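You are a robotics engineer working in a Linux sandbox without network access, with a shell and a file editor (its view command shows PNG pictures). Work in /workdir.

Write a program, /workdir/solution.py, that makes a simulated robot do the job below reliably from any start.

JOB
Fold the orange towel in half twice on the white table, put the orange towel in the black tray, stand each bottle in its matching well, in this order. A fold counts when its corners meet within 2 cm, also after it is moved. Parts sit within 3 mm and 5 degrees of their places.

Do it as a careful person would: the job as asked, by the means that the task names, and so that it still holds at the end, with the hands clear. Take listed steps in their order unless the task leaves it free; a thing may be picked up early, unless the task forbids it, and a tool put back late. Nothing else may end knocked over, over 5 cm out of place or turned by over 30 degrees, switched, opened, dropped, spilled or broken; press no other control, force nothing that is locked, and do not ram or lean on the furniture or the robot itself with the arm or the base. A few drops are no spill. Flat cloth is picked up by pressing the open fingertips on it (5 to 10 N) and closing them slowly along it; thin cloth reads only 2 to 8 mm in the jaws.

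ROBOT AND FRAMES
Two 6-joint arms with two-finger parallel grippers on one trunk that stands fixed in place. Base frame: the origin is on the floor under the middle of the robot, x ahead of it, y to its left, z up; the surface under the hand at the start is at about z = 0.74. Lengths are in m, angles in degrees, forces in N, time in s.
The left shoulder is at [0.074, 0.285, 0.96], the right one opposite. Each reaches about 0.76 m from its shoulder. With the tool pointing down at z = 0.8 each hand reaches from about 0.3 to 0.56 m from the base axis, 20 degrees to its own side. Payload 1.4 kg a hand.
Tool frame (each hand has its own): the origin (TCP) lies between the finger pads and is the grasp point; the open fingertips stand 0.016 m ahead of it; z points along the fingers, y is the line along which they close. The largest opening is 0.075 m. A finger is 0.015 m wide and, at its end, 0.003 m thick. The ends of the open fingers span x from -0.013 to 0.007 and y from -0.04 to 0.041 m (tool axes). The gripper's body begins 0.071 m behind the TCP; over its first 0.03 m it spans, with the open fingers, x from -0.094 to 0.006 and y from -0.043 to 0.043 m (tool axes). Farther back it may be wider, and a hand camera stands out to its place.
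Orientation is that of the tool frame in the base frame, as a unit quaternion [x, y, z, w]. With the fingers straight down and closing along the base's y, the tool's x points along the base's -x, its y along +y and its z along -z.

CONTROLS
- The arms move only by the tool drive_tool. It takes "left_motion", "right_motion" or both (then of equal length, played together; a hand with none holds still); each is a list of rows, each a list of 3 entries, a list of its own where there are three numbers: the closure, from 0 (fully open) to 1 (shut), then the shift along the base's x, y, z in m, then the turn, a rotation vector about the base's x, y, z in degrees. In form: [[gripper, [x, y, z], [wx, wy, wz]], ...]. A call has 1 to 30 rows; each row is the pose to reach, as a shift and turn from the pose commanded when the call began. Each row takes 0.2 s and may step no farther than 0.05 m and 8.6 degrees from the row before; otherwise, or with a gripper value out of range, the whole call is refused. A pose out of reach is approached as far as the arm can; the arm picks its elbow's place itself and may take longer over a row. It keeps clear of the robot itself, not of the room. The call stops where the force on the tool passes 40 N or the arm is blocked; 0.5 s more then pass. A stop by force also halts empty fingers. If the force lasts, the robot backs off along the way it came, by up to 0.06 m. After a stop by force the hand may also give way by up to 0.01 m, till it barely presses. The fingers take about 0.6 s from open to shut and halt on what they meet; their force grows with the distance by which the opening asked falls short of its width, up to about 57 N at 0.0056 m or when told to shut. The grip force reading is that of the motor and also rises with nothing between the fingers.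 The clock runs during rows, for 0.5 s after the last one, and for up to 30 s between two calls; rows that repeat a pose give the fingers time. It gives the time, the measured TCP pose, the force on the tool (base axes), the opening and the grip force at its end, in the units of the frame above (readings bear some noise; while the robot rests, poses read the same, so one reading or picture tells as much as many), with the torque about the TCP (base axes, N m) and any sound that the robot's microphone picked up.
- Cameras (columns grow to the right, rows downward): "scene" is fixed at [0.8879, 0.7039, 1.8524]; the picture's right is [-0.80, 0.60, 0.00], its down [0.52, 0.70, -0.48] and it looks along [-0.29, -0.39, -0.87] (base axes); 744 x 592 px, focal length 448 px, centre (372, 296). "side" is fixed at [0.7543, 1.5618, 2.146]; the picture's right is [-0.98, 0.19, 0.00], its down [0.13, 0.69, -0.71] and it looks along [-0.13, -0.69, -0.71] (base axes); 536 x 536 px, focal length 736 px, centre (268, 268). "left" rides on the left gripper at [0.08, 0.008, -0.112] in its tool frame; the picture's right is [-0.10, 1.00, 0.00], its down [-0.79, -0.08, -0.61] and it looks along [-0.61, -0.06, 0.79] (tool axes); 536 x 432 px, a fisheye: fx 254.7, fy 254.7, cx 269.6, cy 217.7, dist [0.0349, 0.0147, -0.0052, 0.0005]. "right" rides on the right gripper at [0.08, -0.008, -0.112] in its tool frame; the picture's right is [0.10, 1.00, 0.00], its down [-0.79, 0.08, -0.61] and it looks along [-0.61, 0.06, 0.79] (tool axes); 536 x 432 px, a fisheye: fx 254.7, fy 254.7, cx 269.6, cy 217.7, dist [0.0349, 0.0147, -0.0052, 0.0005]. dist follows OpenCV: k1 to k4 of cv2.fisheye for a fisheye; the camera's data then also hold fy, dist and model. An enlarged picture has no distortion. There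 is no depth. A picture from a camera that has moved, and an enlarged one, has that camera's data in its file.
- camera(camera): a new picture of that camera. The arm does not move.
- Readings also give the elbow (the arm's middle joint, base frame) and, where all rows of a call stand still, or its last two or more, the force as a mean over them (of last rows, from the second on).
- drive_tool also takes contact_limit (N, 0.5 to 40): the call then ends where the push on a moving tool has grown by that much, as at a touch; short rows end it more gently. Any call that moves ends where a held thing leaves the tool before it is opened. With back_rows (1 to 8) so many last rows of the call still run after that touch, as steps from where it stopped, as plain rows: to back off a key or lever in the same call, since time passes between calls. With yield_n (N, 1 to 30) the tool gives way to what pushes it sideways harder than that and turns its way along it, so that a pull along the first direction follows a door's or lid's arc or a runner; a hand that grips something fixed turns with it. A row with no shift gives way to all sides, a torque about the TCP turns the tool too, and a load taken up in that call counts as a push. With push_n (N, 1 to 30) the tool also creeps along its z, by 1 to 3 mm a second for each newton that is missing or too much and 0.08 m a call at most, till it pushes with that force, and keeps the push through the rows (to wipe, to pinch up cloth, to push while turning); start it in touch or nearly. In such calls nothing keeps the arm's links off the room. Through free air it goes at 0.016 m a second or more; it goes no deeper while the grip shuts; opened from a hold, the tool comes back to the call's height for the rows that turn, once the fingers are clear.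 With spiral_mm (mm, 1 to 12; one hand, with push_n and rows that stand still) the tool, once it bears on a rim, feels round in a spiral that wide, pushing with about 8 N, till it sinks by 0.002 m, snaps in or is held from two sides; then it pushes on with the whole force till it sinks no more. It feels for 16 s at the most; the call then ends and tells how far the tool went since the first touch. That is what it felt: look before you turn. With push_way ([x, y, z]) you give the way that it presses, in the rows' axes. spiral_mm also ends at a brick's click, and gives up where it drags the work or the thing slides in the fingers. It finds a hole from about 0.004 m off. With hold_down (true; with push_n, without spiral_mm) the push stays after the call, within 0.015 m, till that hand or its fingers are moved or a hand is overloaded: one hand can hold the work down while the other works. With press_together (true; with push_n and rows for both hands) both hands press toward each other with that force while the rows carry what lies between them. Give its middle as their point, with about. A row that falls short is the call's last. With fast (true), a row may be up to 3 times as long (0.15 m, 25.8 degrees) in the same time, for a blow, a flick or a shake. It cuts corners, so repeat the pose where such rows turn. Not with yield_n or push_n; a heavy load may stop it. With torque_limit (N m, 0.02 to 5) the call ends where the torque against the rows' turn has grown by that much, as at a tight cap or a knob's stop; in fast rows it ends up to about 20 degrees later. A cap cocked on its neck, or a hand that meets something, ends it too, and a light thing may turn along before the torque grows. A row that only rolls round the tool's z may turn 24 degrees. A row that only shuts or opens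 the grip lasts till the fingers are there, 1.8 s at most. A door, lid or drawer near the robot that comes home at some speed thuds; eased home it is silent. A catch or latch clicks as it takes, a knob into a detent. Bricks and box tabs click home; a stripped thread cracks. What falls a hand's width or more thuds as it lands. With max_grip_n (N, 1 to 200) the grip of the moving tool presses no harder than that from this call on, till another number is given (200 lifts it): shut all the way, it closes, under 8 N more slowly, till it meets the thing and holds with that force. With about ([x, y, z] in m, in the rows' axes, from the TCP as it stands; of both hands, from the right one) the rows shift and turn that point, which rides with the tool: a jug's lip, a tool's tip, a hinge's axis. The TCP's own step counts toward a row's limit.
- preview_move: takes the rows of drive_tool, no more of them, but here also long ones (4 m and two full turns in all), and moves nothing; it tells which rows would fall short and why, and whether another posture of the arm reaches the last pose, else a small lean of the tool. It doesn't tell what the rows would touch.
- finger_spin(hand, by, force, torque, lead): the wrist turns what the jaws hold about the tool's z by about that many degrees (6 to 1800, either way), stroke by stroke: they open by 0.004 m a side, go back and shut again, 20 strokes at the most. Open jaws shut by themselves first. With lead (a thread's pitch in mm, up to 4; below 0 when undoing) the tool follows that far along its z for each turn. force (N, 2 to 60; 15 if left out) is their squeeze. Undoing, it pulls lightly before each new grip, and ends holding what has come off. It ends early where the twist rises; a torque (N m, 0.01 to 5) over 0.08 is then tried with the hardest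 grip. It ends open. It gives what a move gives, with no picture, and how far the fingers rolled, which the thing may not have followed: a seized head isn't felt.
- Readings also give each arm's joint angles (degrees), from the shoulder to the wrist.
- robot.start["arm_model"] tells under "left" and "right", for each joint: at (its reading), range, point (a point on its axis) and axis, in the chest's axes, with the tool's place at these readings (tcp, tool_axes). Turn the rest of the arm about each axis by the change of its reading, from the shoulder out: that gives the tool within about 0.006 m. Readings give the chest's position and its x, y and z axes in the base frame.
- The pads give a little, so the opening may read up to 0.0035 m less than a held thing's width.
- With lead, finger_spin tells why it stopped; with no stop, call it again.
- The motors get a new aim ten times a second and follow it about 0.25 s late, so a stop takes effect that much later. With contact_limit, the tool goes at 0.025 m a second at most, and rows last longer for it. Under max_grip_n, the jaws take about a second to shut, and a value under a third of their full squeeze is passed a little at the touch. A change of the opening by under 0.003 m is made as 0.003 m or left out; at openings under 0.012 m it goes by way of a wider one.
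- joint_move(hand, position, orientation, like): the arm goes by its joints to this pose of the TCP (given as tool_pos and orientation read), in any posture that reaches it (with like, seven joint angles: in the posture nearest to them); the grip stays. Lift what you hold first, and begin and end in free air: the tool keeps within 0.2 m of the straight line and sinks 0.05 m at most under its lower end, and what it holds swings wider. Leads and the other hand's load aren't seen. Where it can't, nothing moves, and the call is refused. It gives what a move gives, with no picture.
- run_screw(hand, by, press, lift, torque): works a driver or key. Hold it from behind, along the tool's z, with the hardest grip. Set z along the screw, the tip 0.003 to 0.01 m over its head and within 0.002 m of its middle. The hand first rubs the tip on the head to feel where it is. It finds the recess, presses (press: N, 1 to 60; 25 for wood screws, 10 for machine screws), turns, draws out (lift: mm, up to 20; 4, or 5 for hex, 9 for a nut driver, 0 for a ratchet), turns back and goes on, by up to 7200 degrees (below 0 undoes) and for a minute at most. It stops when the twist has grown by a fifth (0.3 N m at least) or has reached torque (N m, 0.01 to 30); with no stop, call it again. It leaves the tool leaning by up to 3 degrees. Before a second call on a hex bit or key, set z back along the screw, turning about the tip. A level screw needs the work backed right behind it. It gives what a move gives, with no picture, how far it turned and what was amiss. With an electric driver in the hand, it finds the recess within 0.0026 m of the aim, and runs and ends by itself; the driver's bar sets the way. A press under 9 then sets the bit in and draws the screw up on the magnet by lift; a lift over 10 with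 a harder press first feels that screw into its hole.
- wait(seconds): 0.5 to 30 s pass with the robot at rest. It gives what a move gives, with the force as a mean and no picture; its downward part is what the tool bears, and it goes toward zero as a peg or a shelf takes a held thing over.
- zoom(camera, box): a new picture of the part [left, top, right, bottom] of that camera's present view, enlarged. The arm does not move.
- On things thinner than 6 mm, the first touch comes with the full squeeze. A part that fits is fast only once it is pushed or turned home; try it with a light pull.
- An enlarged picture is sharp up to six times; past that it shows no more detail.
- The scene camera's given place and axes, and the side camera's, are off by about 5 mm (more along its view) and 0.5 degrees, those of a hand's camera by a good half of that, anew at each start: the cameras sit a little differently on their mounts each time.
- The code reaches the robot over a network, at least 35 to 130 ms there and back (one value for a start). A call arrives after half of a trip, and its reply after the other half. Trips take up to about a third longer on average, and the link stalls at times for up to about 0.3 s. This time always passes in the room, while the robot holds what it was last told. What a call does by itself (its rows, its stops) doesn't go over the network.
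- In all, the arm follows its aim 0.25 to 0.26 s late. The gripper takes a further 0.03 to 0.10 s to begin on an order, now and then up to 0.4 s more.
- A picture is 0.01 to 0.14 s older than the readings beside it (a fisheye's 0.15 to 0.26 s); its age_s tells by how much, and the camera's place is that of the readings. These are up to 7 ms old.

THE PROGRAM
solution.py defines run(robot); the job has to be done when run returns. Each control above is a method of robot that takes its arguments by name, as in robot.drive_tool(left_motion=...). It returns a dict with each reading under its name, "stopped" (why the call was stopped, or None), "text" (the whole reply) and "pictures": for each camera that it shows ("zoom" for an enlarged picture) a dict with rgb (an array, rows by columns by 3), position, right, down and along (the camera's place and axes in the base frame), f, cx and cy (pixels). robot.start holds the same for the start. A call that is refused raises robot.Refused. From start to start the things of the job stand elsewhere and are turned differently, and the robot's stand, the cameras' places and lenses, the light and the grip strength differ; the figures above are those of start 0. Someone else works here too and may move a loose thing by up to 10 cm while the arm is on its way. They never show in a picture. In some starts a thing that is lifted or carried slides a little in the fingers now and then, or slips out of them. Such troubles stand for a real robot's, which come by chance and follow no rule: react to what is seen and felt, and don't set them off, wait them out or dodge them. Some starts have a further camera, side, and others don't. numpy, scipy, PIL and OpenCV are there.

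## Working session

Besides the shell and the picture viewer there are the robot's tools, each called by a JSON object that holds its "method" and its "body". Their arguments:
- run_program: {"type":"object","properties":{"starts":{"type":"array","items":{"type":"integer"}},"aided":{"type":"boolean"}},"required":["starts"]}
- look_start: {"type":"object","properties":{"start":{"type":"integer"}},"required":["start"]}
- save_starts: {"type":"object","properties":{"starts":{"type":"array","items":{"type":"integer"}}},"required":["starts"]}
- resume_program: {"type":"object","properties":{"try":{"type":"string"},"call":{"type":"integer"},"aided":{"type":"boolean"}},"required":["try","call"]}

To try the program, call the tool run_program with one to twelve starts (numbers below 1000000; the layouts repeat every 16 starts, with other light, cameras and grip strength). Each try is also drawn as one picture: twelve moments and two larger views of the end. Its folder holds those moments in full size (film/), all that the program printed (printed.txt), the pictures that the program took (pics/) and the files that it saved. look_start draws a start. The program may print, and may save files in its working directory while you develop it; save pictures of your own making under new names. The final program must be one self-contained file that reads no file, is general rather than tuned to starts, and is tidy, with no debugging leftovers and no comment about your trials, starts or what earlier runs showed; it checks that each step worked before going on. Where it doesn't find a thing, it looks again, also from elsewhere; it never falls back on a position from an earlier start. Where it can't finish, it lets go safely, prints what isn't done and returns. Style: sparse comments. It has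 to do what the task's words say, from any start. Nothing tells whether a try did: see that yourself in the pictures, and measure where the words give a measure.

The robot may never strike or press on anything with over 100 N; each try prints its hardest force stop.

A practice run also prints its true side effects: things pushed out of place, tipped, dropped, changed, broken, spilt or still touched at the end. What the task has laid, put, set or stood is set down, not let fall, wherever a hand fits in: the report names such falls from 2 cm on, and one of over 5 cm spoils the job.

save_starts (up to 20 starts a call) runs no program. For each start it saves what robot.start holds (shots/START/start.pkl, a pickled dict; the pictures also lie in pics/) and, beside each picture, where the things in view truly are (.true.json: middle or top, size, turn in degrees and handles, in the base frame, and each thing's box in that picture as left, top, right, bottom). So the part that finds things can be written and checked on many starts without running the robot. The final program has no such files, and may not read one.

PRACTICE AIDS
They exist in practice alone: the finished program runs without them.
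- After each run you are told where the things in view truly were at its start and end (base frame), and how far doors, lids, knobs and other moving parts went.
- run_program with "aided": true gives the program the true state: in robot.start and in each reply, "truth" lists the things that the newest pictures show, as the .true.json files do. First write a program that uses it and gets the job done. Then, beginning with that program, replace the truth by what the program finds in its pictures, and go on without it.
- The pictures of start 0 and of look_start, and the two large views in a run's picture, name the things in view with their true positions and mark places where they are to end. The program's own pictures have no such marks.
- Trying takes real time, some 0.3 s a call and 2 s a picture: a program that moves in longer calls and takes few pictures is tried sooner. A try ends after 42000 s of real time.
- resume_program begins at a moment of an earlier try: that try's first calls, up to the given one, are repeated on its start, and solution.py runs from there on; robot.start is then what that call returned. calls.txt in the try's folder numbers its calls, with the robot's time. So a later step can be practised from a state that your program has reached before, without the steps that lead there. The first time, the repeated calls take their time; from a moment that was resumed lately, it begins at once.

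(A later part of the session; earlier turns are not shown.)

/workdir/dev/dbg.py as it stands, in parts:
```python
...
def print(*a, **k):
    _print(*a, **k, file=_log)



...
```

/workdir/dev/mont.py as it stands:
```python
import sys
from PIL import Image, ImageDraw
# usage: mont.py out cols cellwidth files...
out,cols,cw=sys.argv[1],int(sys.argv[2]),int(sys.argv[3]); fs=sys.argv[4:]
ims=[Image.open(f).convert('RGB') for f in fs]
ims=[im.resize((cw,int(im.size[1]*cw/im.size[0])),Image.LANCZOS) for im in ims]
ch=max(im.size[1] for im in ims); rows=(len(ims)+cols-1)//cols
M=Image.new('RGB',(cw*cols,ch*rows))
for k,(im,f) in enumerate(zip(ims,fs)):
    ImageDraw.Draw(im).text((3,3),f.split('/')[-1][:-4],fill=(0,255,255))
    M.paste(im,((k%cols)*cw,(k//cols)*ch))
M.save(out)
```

View /tmp/m.png

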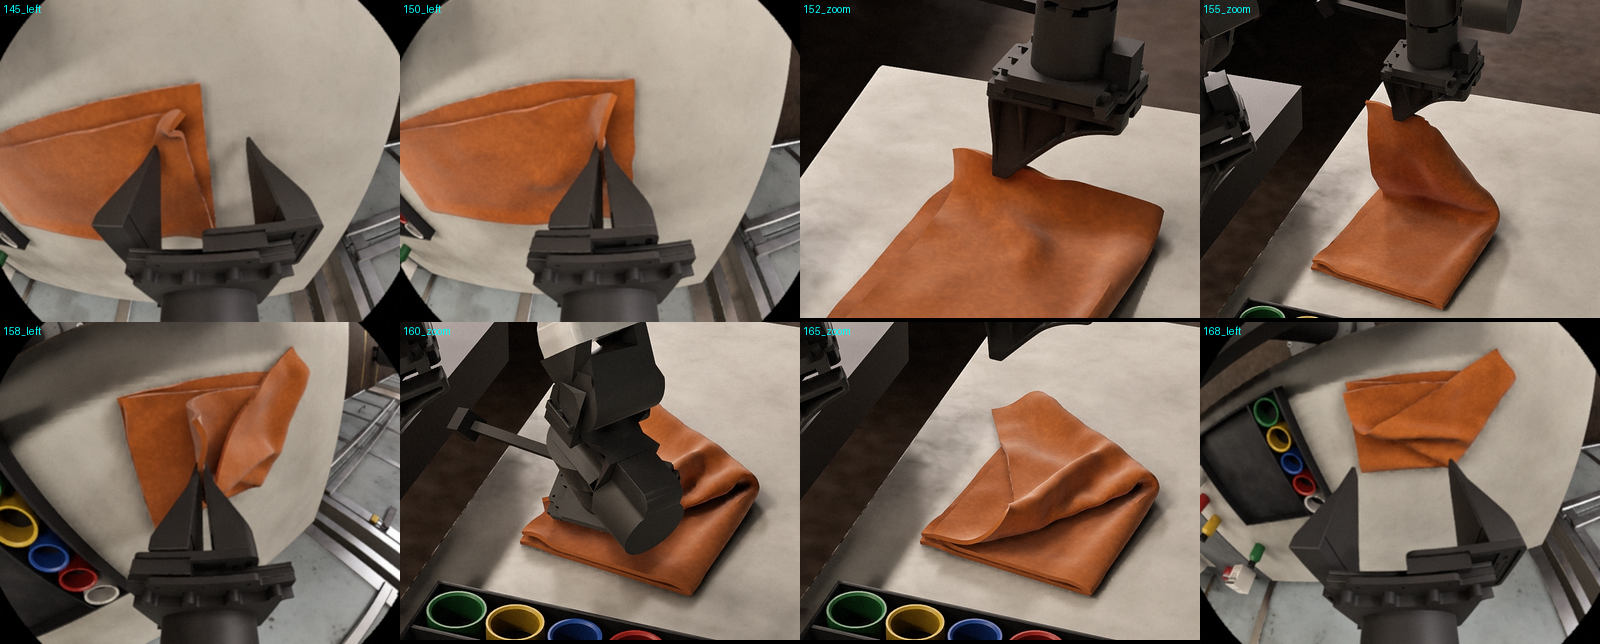

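```bash
cd /workdir; ls dev; wc -l dev/*.py
```

```text
base.py
batch.sh
crop.py
dbg.py
e1.py
e10.py
e11.py
e12.py
e2.py
e3.py
e4.py
e5.py
e6.py
e7.py
e8.py
e9.py
last.sh
mont.py
see.py
t6.sh
t_cam.py
t_kin.py
t_top.py
tip.py
  241 dev/base.py
   11 dev/crop.py
  166 dev/dbg.py
   26 dev/e1.py
   26 dev/e10.py
   35 dev/e11.py
   31 dev/e12.py
   33 dev/e2.py
   23 dev/e3.py
   34 dev/e4.py
   35 dev/e5.py
   33 dev/e6.py
   36 dev/e7.py
   18 dev/e8.py
   14 dev/e9.py
   12 dev/mont.py
   31 dev/see.py
   21 dev/t_cam.py
    8 dev/t_kin.py
   18 dev/t_top.py
   77 dev/tip.py
  929 total
```

```bash
cd /workdir; cat dev/base.py dev/see.py dev/dbg.py dev/tip.py
```

```text
import math
import numpy as np
import cv2
from scipy.spatial.transform import Rotation as Rot
from scipy.optimize import least_squares

UP = np.array([0.0, 0.0, 1.0])
DOWN_POSE = np.diag([-1.0, 1.0, -1.0])
TIP = 0.016
MAX_OPEN = 0.075


def unit(v):
    v = np.asarray(v, float)
    return v / (np.linalg.norm(v) + 1e-12)


def dist(a, b):
    return float(np.linalg.norm(np.asarray(a, float) - np.asarray(b, float)))


def at(xy, z):
    return np.array([xy[0], xy[1], z], float)


def heading(v):
    return math.degrees(math.atan2(v[1], v[0]))


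def way(deg):
    return np.array([math.cos(math.radians(deg)), math.sin(math.radians(deg))])


def wrap(deg, period=360.0):
    return (deg + period / 2) % period - period / 2


def turn(axis, deg):
    return Rot.from_rotvec(unit(axis) * math.radians(deg)).as_matrix()


def angle(r0, r1):
    return math.degrees(math.acos(np.clip((np.trace(r0.T @ r1) - 1) / 2, -1, 1)))


def tool_rot(yaw, tilt=0.0):
    """Fingers down, leaning by tilt towards yaw, closing level and across yaw."""
    return turn(UP, yaw) @ turn([0, 1, 0], -tilt) @ DOWN_POSE


def closure(width):
    return float(np.clip(1 - width / MAX_OPEN, 0, 1))


class Kinematics:
    """Closed-form joint angles of one arm, with lengths taken from the arm model."""

    def __init__(self, model, chest):
        p, ax, q = np.array(model['point']), np.array(model['axis']), model['at']
        self.base = p[0][:2] + chest[:2]
        self.height = p[1][2] + chest[2]
        self.offset = dist(p[1][:2], p[0][:2])
        self.upper, self.fore = dist(p[3], p[1]), dist(p[4], p[3])
        self.kink = q[3] - math.degrees(math.acos(unit(p[3] - p[1]) @ unit(p[4] - p[3])))
        centre = p[6] + ax[6] * ((p[5] - p[6]) @ ax[6])
        self.wrist = dist(centre, p[4])
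        self.centre = np.array(model['tool_axes']) @ (centre - np.array(model['tcp']))

    def solve(self, pos, rot):
        w = np.asarray(pos) + rot @ self.centre
        out = at(unit(w[:2] - self.base), 0)
        side = np.cross(UP, out)
        z = rot[:, 2]
        pitch = math.atan2(z @ out, z[2]) % (2 * math.pi)
        r = dist(w[:2], self.base) - self.offset - self.wrist * math.sin(pitch)
        h = w[2] - self.height - self.wrist * math.cos(pitch)
        span = math.hypot(r, h)
        cos = (span ** 2 - self.upper ** 2 - self.fore ** 2) / (2 * self.upper * self.fore)
        bend = math.acos(np.clip(cos, -1, 1))
        shoulder = math.atan2(r, h) - math.atan2(self.fore * math.sin(bend), self.upper + self.fore * math.cos(bend))
        elbow = math.degrees(bend) + self.kink
        x0 = out * math.cos(pitch) - UP * math.sin(pitch)
        roll = math.degrees(math.atan2(np.cross(x0, rot[:, 0]) @ z, x0 @ rot[:, 0]))
        return dict(span=span, swing=heading(out), shoulder=math.degrees(shoulder), elbow=elbow,
                    wrist=math.degrees(pitch - shoulder) - elbow,
                    yaw=math.degrees(math.asin(np.clip(z @ side, -1, 1))), roll=roll)

    def margin(self, pos, rot):
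        """Room left to the nearest limit, in degrees or, for the stretch, millimetres."""
        q = self.solve(pos, rot)
        return min(1000 * (self.upper + self.fore - q['span']), 170 - q['elbow'], 88 - abs(q['wrist']),
                   88 - abs(q['yaw']), 118 - abs(q['roll']), 118 - q['shoulder'], q['shoulder'] + 60,
                   120 - abs(q['swing']))


class View:
    """A picture with its camera."""

    def __init__(self, pic):
        self.rgb = np.ascontiguousarray(pic['rgb'], np.uint8)
        self.pos = np.array(pic['position'], float)
        self.rot = Rot.from_matrix(np.array([pic['right'], pic['down'], pic['along']], float).T).as_matrix()
        self.f, self.c = float(pic['f']), np.array([pic['cx'], pic['cy']], float) - 0.5
        self.k = np.array(pic['dist'], float) if pic.get('model') == 'fisheye' else None

    def _bent(self, t):
        k = self.k
        return t * (1 + t * t * (k[0] + t * t * (k[1] + t * t * (k[2] + t * t * k[3]))))

    def project(self, points):
        p = (np.asarray(points, float) - self.pos) @ self.rot
        if self.k is None:
            return self.c + self.f * p[..., :2] / np.maximum(p[..., 2:], 1e-4)
        r = np.linalg.norm(p[..., :2], axis=-1, keepdims=True) + 1e-12
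        return self.c + self.f * p[..., :2] / r * self._bent(np.arctan2(r, p[..., 2:]))

    def rays(self, pixels):
        u = (np.asarray(pixels, float) - self.c) / self.f
        r = np.linalg.norm(u, axis=-1, keepdims=True) + 1e-12
        t = np.arctan(r) if self.k is None else r
        if self.k is not None:
            for _ in range(8):
                t = t * r / self._bent(t)
        return np.concatenate([u / r * np.sin(t), np.cos(t)], -1) @ self.rot.T

    def on_plane(self, pixels, z):
        d = self.rays(pixels)
        return self.pos + d * (z - self.pos[2]) / d[..., 2:]


class Arm:
    """One arm: keeps the commanded pose and turns paths into rows."""

    def __init__(self, rig, hand):
        self.rig, self.hand = rig, hand
        self.kin = Kinematics(rig.robot.start['arm_model'][hand], np.array(rig.last['chest position']))
        self.aim, self.aim_rot = self.pos, self.rot
        self.grip = closure(self.width) if self.width > 0.02 else 1.0

    def read(self, name):
        return self.rig.last[f'{self.hand}_{name}']

    @property
    def pos(self):
        return np.array(self.read('tool_pos'), float)

    @property
    def rot(self):
        return Rot.from_quat(self.read('orientation')).as_matrix()

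    @property
    def width(self):
        return float(self.read('width'))

    @property
    def force(self):
        return np.array(self.read('contact_force'), float)

    def blend(self, p0, r0, p1, r1, t):
        """A pose between two; wide turns follow the wrist's joints so that they keep within its range."""
        p = p0 + (p1 - p0) * t
        spin = Rot.from_matrix(r1 @ r0.T).as_rotvec()
        if np.linalg.norm(spin) < 1.0:
            return p, Rot.from_rotvec(spin * t).as_matrix() @ r0
        frame = lambda q: turn(UP, heading(q[:2] - self.kin.base))
        a, b = (Rot.from_matrix(frame(q).T @ r @ DOWN_POSE).as_euler('YXZ') for q, r in ((p0, r0), (p1, r1)))
        return p, frame(p) @ Rot.from_euler('YXZ', a + (b - a) * t).as_matrix() @ DOWN_POSE

    def steps(self, path, step=0.045, step_deg=8.0, count=None):
        """Poses one row apart along a path of (position, rotation, grip); None keeps the former value."""
        poses = []
        p0, r0, g0 = self.aim, self.aim_rot, self.grip
        for p, r, g in path:
            p = p0 if p is None else np.asarray(p, float)
            r, g = r0 if r is None else r, g0 if g is None else g
            n = count or max(1, math.ceil(dist(p, p0) / step - 1e-6))
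            while True:
                leg = [self.blend(p0, r0, p, r, i / n) for i in range(n + 1)]
                if max(angle(u[1], v[1]) for u, v in zip(leg, leg[1:])) <= step_deg:
                    break
                n += 1
            poses += [(*leg[i], g0 + (g - g0) * i / n) for i in range(1, n + 1)]
            p0, r0, g0 = p, r, g
        return poses

    def rows(self, poses):
        return [[float(np.clip(g, 0, 1)), (p - self.aim).tolist(),
                 np.degrees(Rot.from_matrix(r @ self.aim_rot.T).as_rotvec()).tolist()] for p, r, g in poses]

    def play(self, poses, **options):
        return self.rig.play({self: poses}, **options)

    def follow(self, path, step=0.045, step_deg=8.0, **options):
        return self.play(self.steps(path, step, step_deg), **options)

    def go(self, pos=None, rot=None, grip=None, step=0.045, **options):
        return self.follow([(pos, rot, grip)], step, **options)


class Rig:
    def __init__(self, robot):
        self.robot, self.last = robot, robot.start
        self.left, self.right = Arm(self, 'left'), Arm(self, 'right')

    def play(self, plans, pressing=False, **options):
        """Runs poses on one or both arms; returns why it stopped, or None."""
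        n = max(len(p) for p in plans.values())
        plans = {arm: p + [p[-1]] * (n - len(p)) for arm, p in plans.items()}
        for i in range(0, n, 30):
            motions = {f'{arm.hand}_motion': arm.rows(p[i:i + 30]) for arm, p in plans.items()}
            self.last = self.robot.drive_tool(**motions, **options)
            stopped = self.last['stopped']
            for arm, p in plans.items():
                arm.aim, arm.aim_rot, arm.grip = p[i:i + 30][-1]
                astray = dist(arm.pos, arm.aim) > 0.014 or angle(arm.rot, arm.aim_rot) > 5
                self.note(arm, astray and not pressing)
                if stopped or (astray and not pressing):
                    arm.aim, arm.aim_rot = arm.pos, arm.rot
                    stopped = stopped or 'fell short'
            if stopped:
                return stopped
        return None

    def note(self, arm, astray):
        pass

    def together(self, paths, step=0.04, **options):
        """Moves both arms through paths of equally many legs, leg by leg in step."""
        plans = {arm: [] for arm in paths}
        start = {arm: (arm.aim, arm.aim_rot, arm.grip) for arm in paths}
        for legs in zip(*paths.values()):
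            n = max(len(arm.steps([leg], step)) for arm, leg in zip(paths, legs))
            for arm, leg in zip(paths, legs):
                plans[arm] += arm.steps([leg], count=n)
                arm.aim, arm.aim_rot, arm.grip = plans[arm][-1]
        for arm in paths:
            arm.aim, arm.aim_rot, arm.grip = start[arm]
        return self.play(plans, **options)

    def wait(self, seconds):
        self.last = self.robot.wait(seconds=seconds)


def white_of(rgb):
    """Colour cast of a picture, from its brighter, pale pixels."""
    p = rgb.reshape(-1, 3)[::5].astype(float)
    top = p.max(1)
    p = p[(p.min(1) > 0.55 * top) & (top < 250)]
    level = p.mean(1)
    white = np.median(p[level >= np.percentile(level, 70)], 0)
    return white / white.mean()


def to_hsv(rgb, white):
    return cv2.cvtColor(cv2.GaussianBlur((rgb / white / 255).astype(np.float32), (0, 0), 0.7), cv2.COLOR_RGB2HSV)


def is_orange(hsv):
    return (np.abs(hsv[..., 0] - 20) < 11) & (hsv[..., 1] > 0.42) & (hsv[..., 2] > 0.08)


class Patch:
    """A level square of the scene, resampled from a picture."""

    def __init__(self, view, centre, half, z, cell):
        self.cell, self.origin = cell, np.asarray(centre, float)[:2] - half
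        ticks = np.arange(int(2 * half / cell) + 1) * cell
        self.xy = self.origin + np.stack(np.meshgrid(ticks, ticks), -1)
        self.pixels = view.project(np.dstack([self.xy, np.full(self.xy.shape[:2], z)])).astype(np.float32)

    def sample(self, image):
        return cv2.remap(image.astype(np.float32), self.pixels[..., 0], self.pixels[..., 1], cv2.INTER_LINEAR)

np.set_printoptions(precision=4, suppress=True, linewidth=200)
_log = open('log.txt', 'a', buffering=1)
_print = print


def print(*a, **k):
    _print(*a, **k, file=_log)



def truth(rig, name='orange towel', fresh=True):
    r = rig.robot.camera(camera='scene') if fresh else rig.last
    for t in r.get('truth', []):
        if t['name'] == name and 'centre' in t:
            return t


def snap(rig, P, half=0.25, cam='scene'):
    if not hasattr(rig, '_cams'):
        rig._cams = {}
    if cam not in rig._cams:
        rig._cams[cam] = View(rig.robot.camera(camera=cam)['pictures'][cam])
    v = rig._cams[cam]
    c = v.project(P)
    h = half * v.f / ((np.asarray(P) - v.pos) @ v.rot[:, 2])
    H, W = v.rgb.shape[:2]
    r = rig.robot.zoom(camera=cam, box=[int(max(0, c[0] - h * W / H)), int(max(0, c[1] - h)), int(min(W, c[0] + h * W / H)), int(min(H, c[1] + h))])
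    for t in r.get('truth', []):
        if t['name'] == 'orange towel':
            print('  towel', t['own_corners'], t['lies_open'], t['top_z'])
    return r


def show(arm, tag=''):
    e = np.degrees(Rot.from_matrix(arm.rot @ arm.aim_rot.T).as_rotvec())
    print(f"{tag} t={arm.rig.last['time']} pos={arm.pos} err={1000*(arm.pos-arm.aim)} rot={e.round(1)} F={arm.force} w={arm.width} gf={arm.read('grasp_force')} stop={arm.rig.last['stopped']}")


def extra(rig):
    known = ('time', 'left_', 'right_', 'chest', 'left joints', 'right joints')
    print('   |', ' | '.join(l for l in rig.last['text'].split('\n') if not l.startswith(known)))


def start_no():
    import os
    return int(os.getcwd().split('start')[-1].split('_')[0])


def reachable_rot(arm, pos, yaw, tilts=range(0, 91, 5), need=12):
    for t in tilts:
        if arm.kin.margin(pos, tool_rot(yaw, t)) > need:
            return tool_rot(yaw, t)
    print('UNREACHABLE', pos, yaw)
    return tool_rot(yaw, t)


def pinch(arm, p, R, width=0.07, depth=0.74, n=4):
    arm.follow([(at(p, 0.84), R, closure(width))])
    arm.play(arm.steps([(at(p, 0.785), None, None)], step=0.02) + [(at(p, z), R, arm.grip) for z in np.linspace(0.775, depth, 5)], pressing=True)
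    show(arm, 'press')
    arm.play([(arm.aim, arm.aim_rot, arm.grip + (1 - arm.grip) * t) for t in np.arange(1, n + 1) / n], pressing=True)
    show(arm, 'pinch')
    arm.go(at(p, 0.785), step=0.02)
    show(arm, 'lifted')
    return arm.width > 0.0008


def _note(self, arm, astray):
    known = ('time', 'left_', 'right_', 'chest', 'left joints', 'right joints', 'stops so far')
    ex = ' | '.join(l for l in self.last['text'].split('\n') if not l.startswith(known))
    if ex or astray:
        print('   !', arm.hand, self.last['time'], 'astray' if astray else '', 1000 * (arm.pos - arm.aim), round(angle(arm.rot, arm.aim_rot), 1), ex)


Rig.note = _note


def dev_rig(robot):
    import pickle
    if 'arm_model' not in robot.start:
        robot.start.update(robot.wait(seconds=0.5))
        robot.start['arm_model'] = pickle.load(open('/workdir/shots/0/start.pkl', 'rb'))['arm_model']
    return Rig(robot)


def origin(robot):
    tb = [t for t in robot.start['truth'] if t['name'] == 'white table'][0]['top']
    return np.array([tb[0] - 0.355, tb[1] - 0.035])


def best_rot(arm, pts, yaw, z=0.76):
    best = None
    for y in (yaw, yaw + 180):
        for t in range(0, 46, 3):
            m = min(arm.kin.margin(at(p, z), tool_rot(y, t)) for p in pts)
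            s = min(m, 15) - 0.2 * t - 0.01 * abs(wrap(y))
            if best is None or s > best[0]:
                best = (s, y, t, m)
    return best[1], best[2]


def overview(rig, c):
    L = rig.left
    L.go([c[0] - 0.05, c[1], 1.04], tool_rot(0, 10), 0)
    rig.wait(0.5)
    r = rig.robot.camera(camera='left')
    for t in r.get('truth', []):
        if t['name'] == 'orange towel':
            print('  towel', t['own_corners'], t['lies_open'], t['top_z'])
            return t


def lean(arm, pos, yaw, least=0, need=18, base=0):
    """Radially leaned rotation that reaches pos."""
    pos = np.asarray(pos, float)
    ax = np.cross(UP, at(pos[:2] - arm.kin.base, 0))
    best = None
    for t in range(least, 86, 2):
        rot = turn(ax, -t) @ tool_rot(yaw, base)
        m = arm.kin.margin(pos, rot)
        if best is None or m > best[0]:
            best = (m, rot, t)
        if m > need:
            return rot
    print('   lean: margin only', arm.hand, pos, best[0], best[2])
    return best[1]


def level_rot(arm, p, yaw, need=28):
    """Closing axis level; least tilt about it."""
    best = None
    for t in sorted(range(-40, 46, 2), key=abs):
        m = min(arm.kin.margin(at(p, z), tool_rot(yaw, t)) for z in (0.74, 0.80))
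        if best is None or m > best[0]:
            best = (m, t)
        if m > need:
            return tool_rot(yaw, t)
    print('   level: margin only', arm.hand, p, yaw, best)
    return tool_rot(yaw, best[1])


def pinch2(rig, spec, width=0.07, depth=0.74, n=2, grip_n=40):
    """spec: arm -> (p, R)"""
    rig.together({a: [(at(p, 0.80), R, closure(width))] for a, (p, R) in spec.items()}, 0.03)
    rig.play({a: [(at(p, z), R, a.grip) for z in np.linspace(0.785, depth, 6)] for a, (p, R) in spec.items()}, pressing=True)
    for a in spec: show(a, 'press')
    for k in range(3):
        stop = rig.play({a: [(a.aim, a.aim_rot, 1.0)] * n for a in spec}, pressing=True, max_grip_n=grip_n)
        for a in spec: show(a, 'pinch')
        if max(a.width for a in spec) < 0.014 and not stop:
            break
    rig.together({a: [(at(p, 0.785), R, None)] for a, (p, R) in spec.items()}, 0.02)
    for a in spec: show(a, 'lifted')


def unpinch(rig, spec, shift, width=0.07, depth=0.752, n=7):
    rig.play({a: a.steps([(at(p, depth), R, None)], 0.01) for a, (p, R) in spec.items()}, pressing=True)
    for a in spec: show(a, 'down')
    for k in range(3):
        t0 = min(a.width for a in spec) / width
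        rig.play({a: [(at(p + shift * t, depth), R, closure(width * t)) for t in np.linspace(t0, 1, n + 1)[1:]] for a, (p, R) in spec.items()}, pressing=True, max_grip_n=200)
        for a in spec: show(a, 'opened')
        if min(a.width for a in spec) > width - 0.01:
            break
    rig.together({a: [(at(p + shift, 0.80), R, None), (at(p + shift, 0.88), lean(a, at(p + shift, 0.88), heading(-R[:, 0])), None)] for a, (p, R) in spec.items()}, 0.03)

TABLE = 0.74
ENDS = np.array([0.0, 0.0, TIP])


def look(arm):
    rig = arm.rig
    rig.wait(0.5)
    r = rig.robot.camera(camera=arm.hand)
    rig.truth = [t for t in r.get('truth', []) if t['name'] == 'orange towel']
    v = View(r['pictures'][arm.hand])
    if not hasattr(arm, 'white'):
        arm.white = white_of(v.rgb)
    v.hsv = to_hsv(v.rgb, arm.white)
    return v


def tips(arm):
    return arm.pos + arm.rot @ ENDS


def tip_near(view, guess, outward, z, radius=0.04):
    patch = Patch(view, guess, radius, z, 0.001)
    cloth = patch.sample(is_orange(view.hsv)) > 0.5
    cloth &= np.linalg.norm(patch.xy - guess, axis=-1) < radius
    cloth = cv2.morphologyEx(cloth.astype(np.uint8), cv2.MORPH_OPEN, np.ones((3, 3), np.uint8)) > 0
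    if cloth.sum() < 30:
        return None
    p = patch.xy[cloth]
    d = p @ outward
    return p[d > d.max() - 0.0012].mean(0)


def banked(arm, p, yaw, side, bank):
    return turn(np.cross(UP, at(side, 0)), bank) @ level_rot(arm, p, yaw)


def lowest(arm):
    return tips(arm)[2] - abs(arm.rot[2, 1]) * arm.width / 2


def take_tip(arm, tip, outward, yaw, inset=0.010, width=0.045):
    R = level_rot(arm, tip, yaw)
    tcp = lambda xy, z: at(xy, z) - R @ ENDS
    arm.follow([(tcp(tip, 0.87), lean(arm, tcp(tip, 0.87), yaw), closure(width)), (tcp(tip, 0.78), R, None)], step=0.035)
    seen = tip_near(look(arm), tip, outward, TABLE + 0.004)
    print('  hover', arm.hand, 'moved', 1000 * (seen - tip))
    tip = seen
    aim = tip - outward * inset + (arm.aim - arm.pos)[:2]
    deep = TABLE - 0.014
    for k in range(4):
        arm.follow([(tcp(aim, 0.762), R, None)], step=0.02)
        arm.follow([(tcp(aim, deep), R, None)], step=0.008, pressing=True)
        floor = lowest(arm)
        tip = tip_near(look(arm), tip, outward, floor + 0.004, 0.03)
        miss = tip - outward * inset - tips(arm)[:2]
        show(arm, 'touch'); print('  floor', floor, 'miss', 1000 * miss)
        if abs(miss @ outward) < 0.003 and np.linalg.norm(miss) < 0.007 and floor - deep > 0.005:
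            break
        aim = aim + miss
        deep = floor - 0.011
        arm.go(arm.aim + UP * (floor + 0.018 - deep), step=0.02)
    arm.floor = floor
    arm.play([(arm.aim, arm.aim_rot, 1.0)] * 2, pressing=True, max_grip_n=40)
    arm.go(tcp(aim, floor + 0.025), step=0.02)
    show(arm, 'held')
    return arm.width > 0.001




def hold_pose(arm, pos, yaw):
    """Pose that puts the fingertips at pos."""
    pos = np.asarray(pos, float)
    rot = lean(arm, pos, yaw)
    rot = lean(arm, pos - rot @ ENDS, yaw)
    return pos - rot @ ENDS, rot, None
```

```bash
cd /workdir; cat dev/e7.py dev/e12.py dev/e3.py; cat dev/last.sh dev/batch.sh
```

```text
def run(robot):
    rig = dev_rig(robot); L, R = rig.left, rig.right
    T = truth(rig); C = np.array(T['own_corners'])[:, :2]; c = np.array(T['centre'])[:2]
    yaws = {R: 45, L: -45}
    for arm, i in ((R, 1), (L, 0)):
        assert take_tip(arm, C[i], unit(C[i] - c), yaws[arm])
    half = 0.176
    ym, xe = 0.32, 0.20
    def both(*legs, step=0.03):
        rig.together({arm: [hold_pose(arm, [x, ym + half * (1 if arm is L else -1), z], yaws[arm]) for x, z in legs] for arm in (L, R)}, step)
    both((0.33, 0.9), (0.30, 1.0), (xe, 1.13))
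    rig.wait(1)
    snap(rig, [0.3, ym, 0.93], 0.3)
    both((xe + 0.07, 1.075), (xe + 0.15, 1.01), (xe + 0.28, 0.90), (xe + 0.2, 0.87))
    snap(rig, [0.35, ym, 0.8], 0.25)
    look(L); look(R)
    C = np.array(rig.truth[0]['own_corners'])[:, :2]
    B = {R: C[2], L: C[3]}
    across = unit(B[L] - B[R]); back = np.array([across[1], -across[0]])
    yaws = {R: heading(back) + 45, L: heading(back) - 45}
    inset = {a: way(yaws[a]) * 0.008 for a in B}
    def to(*legs, step=0.02):
        rig.together({a: [hold_pose(a, at(B[a] + inset[a] + back * d, a.floor + h), yaws[a]) for d, h in legs] for a in B}, step)
    to((0.10, 0.12), (0.055, 0.07), (0.03, 0.035))
    for a in B:
        seen = tip_near(look(a), B[a], -way(yaws[a]), a.floor + 0.004)
        print('seen', a.hand, 1000 * (seen - B[a]))
        B[a] = seen + (a.aim - a.pos)[:2]
    snap(rig, [0.35, ym, 0.8], 0.25)
    to((0.0, 0.010))
    look(L); look(R)
    snap(rig, [0.35, ym, 0.8], 0.25)
    rig.together({a: [(None, None, 0.6), (None, None, 0.6)] for a in yaws})
    rig.together({a: [(a.aim + UP * 0.1, lean(a, a.aim + UP * 0.1, yaws[a]), None)] for a in yaws}, 0.02)
    rig.together({L: [([0.25, 0.45, 1.0], tool_rot(0, 20), None)], R: [([0.25, -0.1, 1.0], tool_rot(30, 20), None)]})
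    snap(rig, [0.35, ym, 0.75], 0.25)
def spread(rig):
    T = truth(rig); C = np.array(T['own_corners']); print('  corners rel', (1000 * (C - C.mean(0))).round(0).tolist(), T['top_z'])
    return C

def run(robot):
    rig = dev_rig(robot); L, R = rig.left, rig.right
    T = truth(rig); C = np.array(T['own_corners'])[:, :2]
    a, b = C[2], C[3]
    u = unit(b - a); v = np.array([u[1], -u[0]])
    side = 0.05
    p = b + v * side - u * INSET
    yaw = heading(v); Rr = tool_rot(yaw)
    L.go(at(p, 0.85), Rr, 0.05)
    L.go(at(p, 0.785))
    L.go(at(p, 0.742), step=0.008, pressing=True); show(L)
    look(L)
    L.play([(L.aim, L.aim_rot, 1.0)] * 2, pressing=True, max_grip_n=40); show(L)
    L.go(at(p, 0.79), step=0.02); look(L)
    snap(rig, at(p, 0.77), 0.12); spread(rig)
    m = (a + b) / 2 + v * side
    pose = lambda s, h, lean: (at(m + u * s, 0.765 + h), turn(at(v, 0), lean) @ Rr, None)
    L.follow([pose(0.12, 0.08, 0), pose(0.05, 0.14, 0), pose(-0.03, 0.15, 10)], step=0.03)
    snap(rig, at(m, 0.82), 0.2)
    L.follow([pose(-0.09, 0.11, 20), pose(-0.125, 0.06, 30)], step=0.03)
    look(L)
    L.follow([pose(-0.145, 0.02, 35)], step=0.02); show(L)
    snap(rig, at(m - u * 0.09, 0.78), 0.15); spread(rig)
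    L.go(grip=0.6); L.go(L.aim + UP * 0.04 - at(u, 0) * 0.03, step=0.02); L.go(at(m - u * 0.08, 0.95), Rr, 0)
    snap(rig, at(m - u * 0.09, 0.78), 0.15); spread(rig)
    look(L)
INSET = 0.0

def run(robot):
    rig = Rig(robot); L = rig.left
    rig.right.go([0.2, -0.45, 1.0], tool_rot(-30, 0))
    o = origin(robot)
    S = 0.36
    mid = np.array([max(o[0] + 0.03, 0.26) + S / 2, o[1] + 0.08 + S / 2])
    goal = mid + S / 2 * np.array([[-1, 1], [-1, -1], [1, -1], [1, 1]])
    for i in [3, 1, 0, 2, 3, 1, 0]:
        T = overview(rig, mid); C = np.array(T['own_corners'])[:, :2]; c = np.array(T['centre'])[:2]
        d = unit(c - C[i])
        p = C[i] + d * 0.03
        q = goal[i] + unit(mid - goal[i]) * 0.01
        yaw, tilt = best_rot(L, [p], heading(d))
        R = tool_rot(yaw, tilt)
        yaw2 = yaw + wrap(heading(mid - q) - heading(d))
        R2 = reachable_rot(L, at(q, 0.77), yaw2, range(0, 46, 3), 5)
        L.go(at(p, 0.9), R)
        if pinch(L, p, R, 0.07):
            L.follow([(at(q, 0.81), R2, None), (at(q, 0.77), None, None)], step=0.03)
        L.go(grip=0.3)
        L.go(L.aim + UP * 0.1)
    overview(rig, mid)
#!/bin/bash
# last.sh cols width [pattern] : montage of the newest run's pictures
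R=${RUN:-$(ls -d /workdir/runs/*/ | tail -1)}
python3 /workdir/dev/mont.py /tmp/m.png $1 $2 $(ls $R/pics/*.png | grep -v /000_ | grep -E "${3:-zoom|left|right}" | ${SEL:-cat})
#!/bin/bash
# lists the newest batch's folders in start order
N=${1:-$(ls /workdir/runs | tail -1 | cut -c1-3)}
ls -d /workdir/runs/${N}_* | sort -t t -k3 -V
```

```bash
cd /workdir; RUN=runs/022_start7 SEL="tail -8" dev/last.sh 4 480; cat runs/022_start7/log.txt | tail -20; cat dev/e11.py; python3 -c "
import json
for t in json.load(open('shots/7/pics/000_scene.true.json')) if isinstance(json.load(open('shots/7/pics/000_scene.true.json')),list) else json.load(open('shots/7/pics/000_scene.true.json')).values(): print(t)" | cut -c1-420
```

```text
 t=181.3 pos=[0.3511 0.5169 0.7609] err=[-0.7214  1.1222 18.9   ] rot=[-0.  -0.5  0.1] F=[-2.9 -1.3 11.5] w=0.071 gf=0.1 stop=None
 t=185.4 pos=[0.3498 0.5129 0.7616] err=[-2.0214 -2.8778 19.6   ] rot=[-0.7  0.   0.5] F=[-0.2  0.1  9. ] w=0.0025 gf=50.6 stop=None
  towel [[0.31, 0.525, 0.777], [0.266, 0.194, 0.752], [0.265, 0.192, 0.743], [0.309, 0.543, 0.744]] 0.51 0.784
  corners rel [[22.0, 161.0, 23.0], [-22.0, -170.0, -2.0], [-23.0, -172.0, -11.0], [21.0, 180.0, -10.0]] 0.784
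  towel [[0.291, 0.319, 0.912], [0.266, 0.194, 0.752], [0.265, 0.192, 0.743], [0.259, 0.45, 0.743]] 0.37 0.914
 t=195.5 pos=[0.3224 0.1937 0.7866] err=[-2.1772 -0.5957  1.6   ] rot=[-0.8 -0.   0.4] F=[-2.4  1.9  1.5] w=0.0025 gf=50.8 stop=None
  towel [[0.284, 0.201, 0.79], [0.266, 0.194, 0.752], [0.265, 0.192, 0.743], [0.252, 0.445, 0.743]] 0.36 0.792
  corners rel [[17.0, -57.0, 33.0], [-1.0, -64.0, -5.0], [-2.0, -66.0, -14.0], [-15.0, 187.0, -14.0]] 0.792
  towel [[0.279, 0.186, 0.759], [0.266, 0.195, 0.75], [0.265, 0.192, 0.743], [0.252, 0.445, 0.743]] 0.36 0.788
  corners rel [[14.0, -68.0, 10.0], [1.0, -60.0, 1.0], [-1.0, -62.0, -6.0], [-14.0, 190.0, -6.0]] 0.788
def spread(rig):
    T = truth(rig); C = np.array(T['own_corners']); print('  corners rel', (1000 * (C - C.mean(0))).round(0).tolist(), T['top_z'])

def run(robot):
    rig = dev_rig(robot); L, R = rig.left, rig.right
    T = truth(rig); C = np.array(T['own_corners'])[:, :2]
    a, b = (C[1] + C[2]) / 2, (C[0] + C[3]) / 2
    u = unit(b - a); v = np.array([u[1], -u[0]])
    yaws = {R: 40, L: -60}
    take_tip(L, a + v * 0.175, unit(v - u), yaws[L], 0.016, 0.06)
    take_tip(R, a, unit(-v - u), yaws[R], 0.014, 0.055)
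    snap(rig, at(a + v * 0.09, 0.78), 0.15)
    gap = dist(tips(L)[:2], tips(R)[:2]); print('gap', gap)
    o = np.array([0.26, 0.11])
    def both(*legs, step=0.03):
        rig.together({arm: [hold_pose(arm, at(o + [gap * (arm is L), y], z), yaws[arm]) for y, z in legs] for arm in (L, R)}, step)
    both((0.1, 0.9), (0.1, 1.0), (0.04, 1.11), (-0.02, 1.13))
    rig.wait(1)
    snap(rig, [0.35, 0.12, 0.93], 0.25)
    both((0.04, 1.08), (0.12, 1.02), (0.23, 0.90), (0.17, 0.86))
    snap(rig, [0.35, 0.22, 0.8], 0.2)
    look(L); look(R)
    C = np.array(rig.truth[0]['own_corners'])[:, :2]
    B = (C[0] + C[3]) / 2
    def to(*legs, step=0.02):
        rig.together({a: [hold_pose(a, at(B + [0.008 + gap * (a is L), 0.008 + d], a.floor + h), yaws[a]) for d, h in legs] for a in yaws}, step)
    to((0.10, 0.12), (0.055, 0.075), (0.03, 0.045))
    seen = tip_near(look(R), B, -way(45), R.floor + 0.008); look(L)
    print('seen', 1000 * (seen - B)); B = seen + (R.aim - R.pos)[:2]
    to((0.0, 0.018))
    snap(rig, [0.35, 0.2, 0.78], 0.15); spread(rig)
    rig.together({a: [(None, None, 0.6), (None, None, 0.6)] for a in yaws})
    rig.together({a: [(a.aim + UP * 0.1, lean(a, a.aim + UP * 0.1, yaws[a]), None)] for a in yaws}, 0.02)
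    rig.together({L: [([0.35, 0.35, 1.0], tool_rot(0, 20), None)], R: [([0.25, -0.1, 1.0], tool_rot(30, 20), None)]})
    snap(rig, [0.35, 0.22, 0.75], 0.15); spread(rig)
0.0
[{'name': 'orange towel', 'centre': [0.398, 0.407, 0.759], 'corners': [[0.332, 0.312, 0.743], [0.573, 0.357, 0.745], [0.408, 0.523, 0.743], [0.279, 0.446, 0.756]], 'top_z': 0.816, 'own_corners': [[0.324, 0.462, 0.743], [0.294, 0.348, 0.743], [0.573, 0.357, 0.745], [0.408, 0.523, 0.743]], 'lies_open': 0.31, 'box': [407, 186, 518, 253]}, {'name': 'white table', 'top': [0.55, 0.115, 0.74], 'size': [1.19, 0.71], 'yaw': -
```

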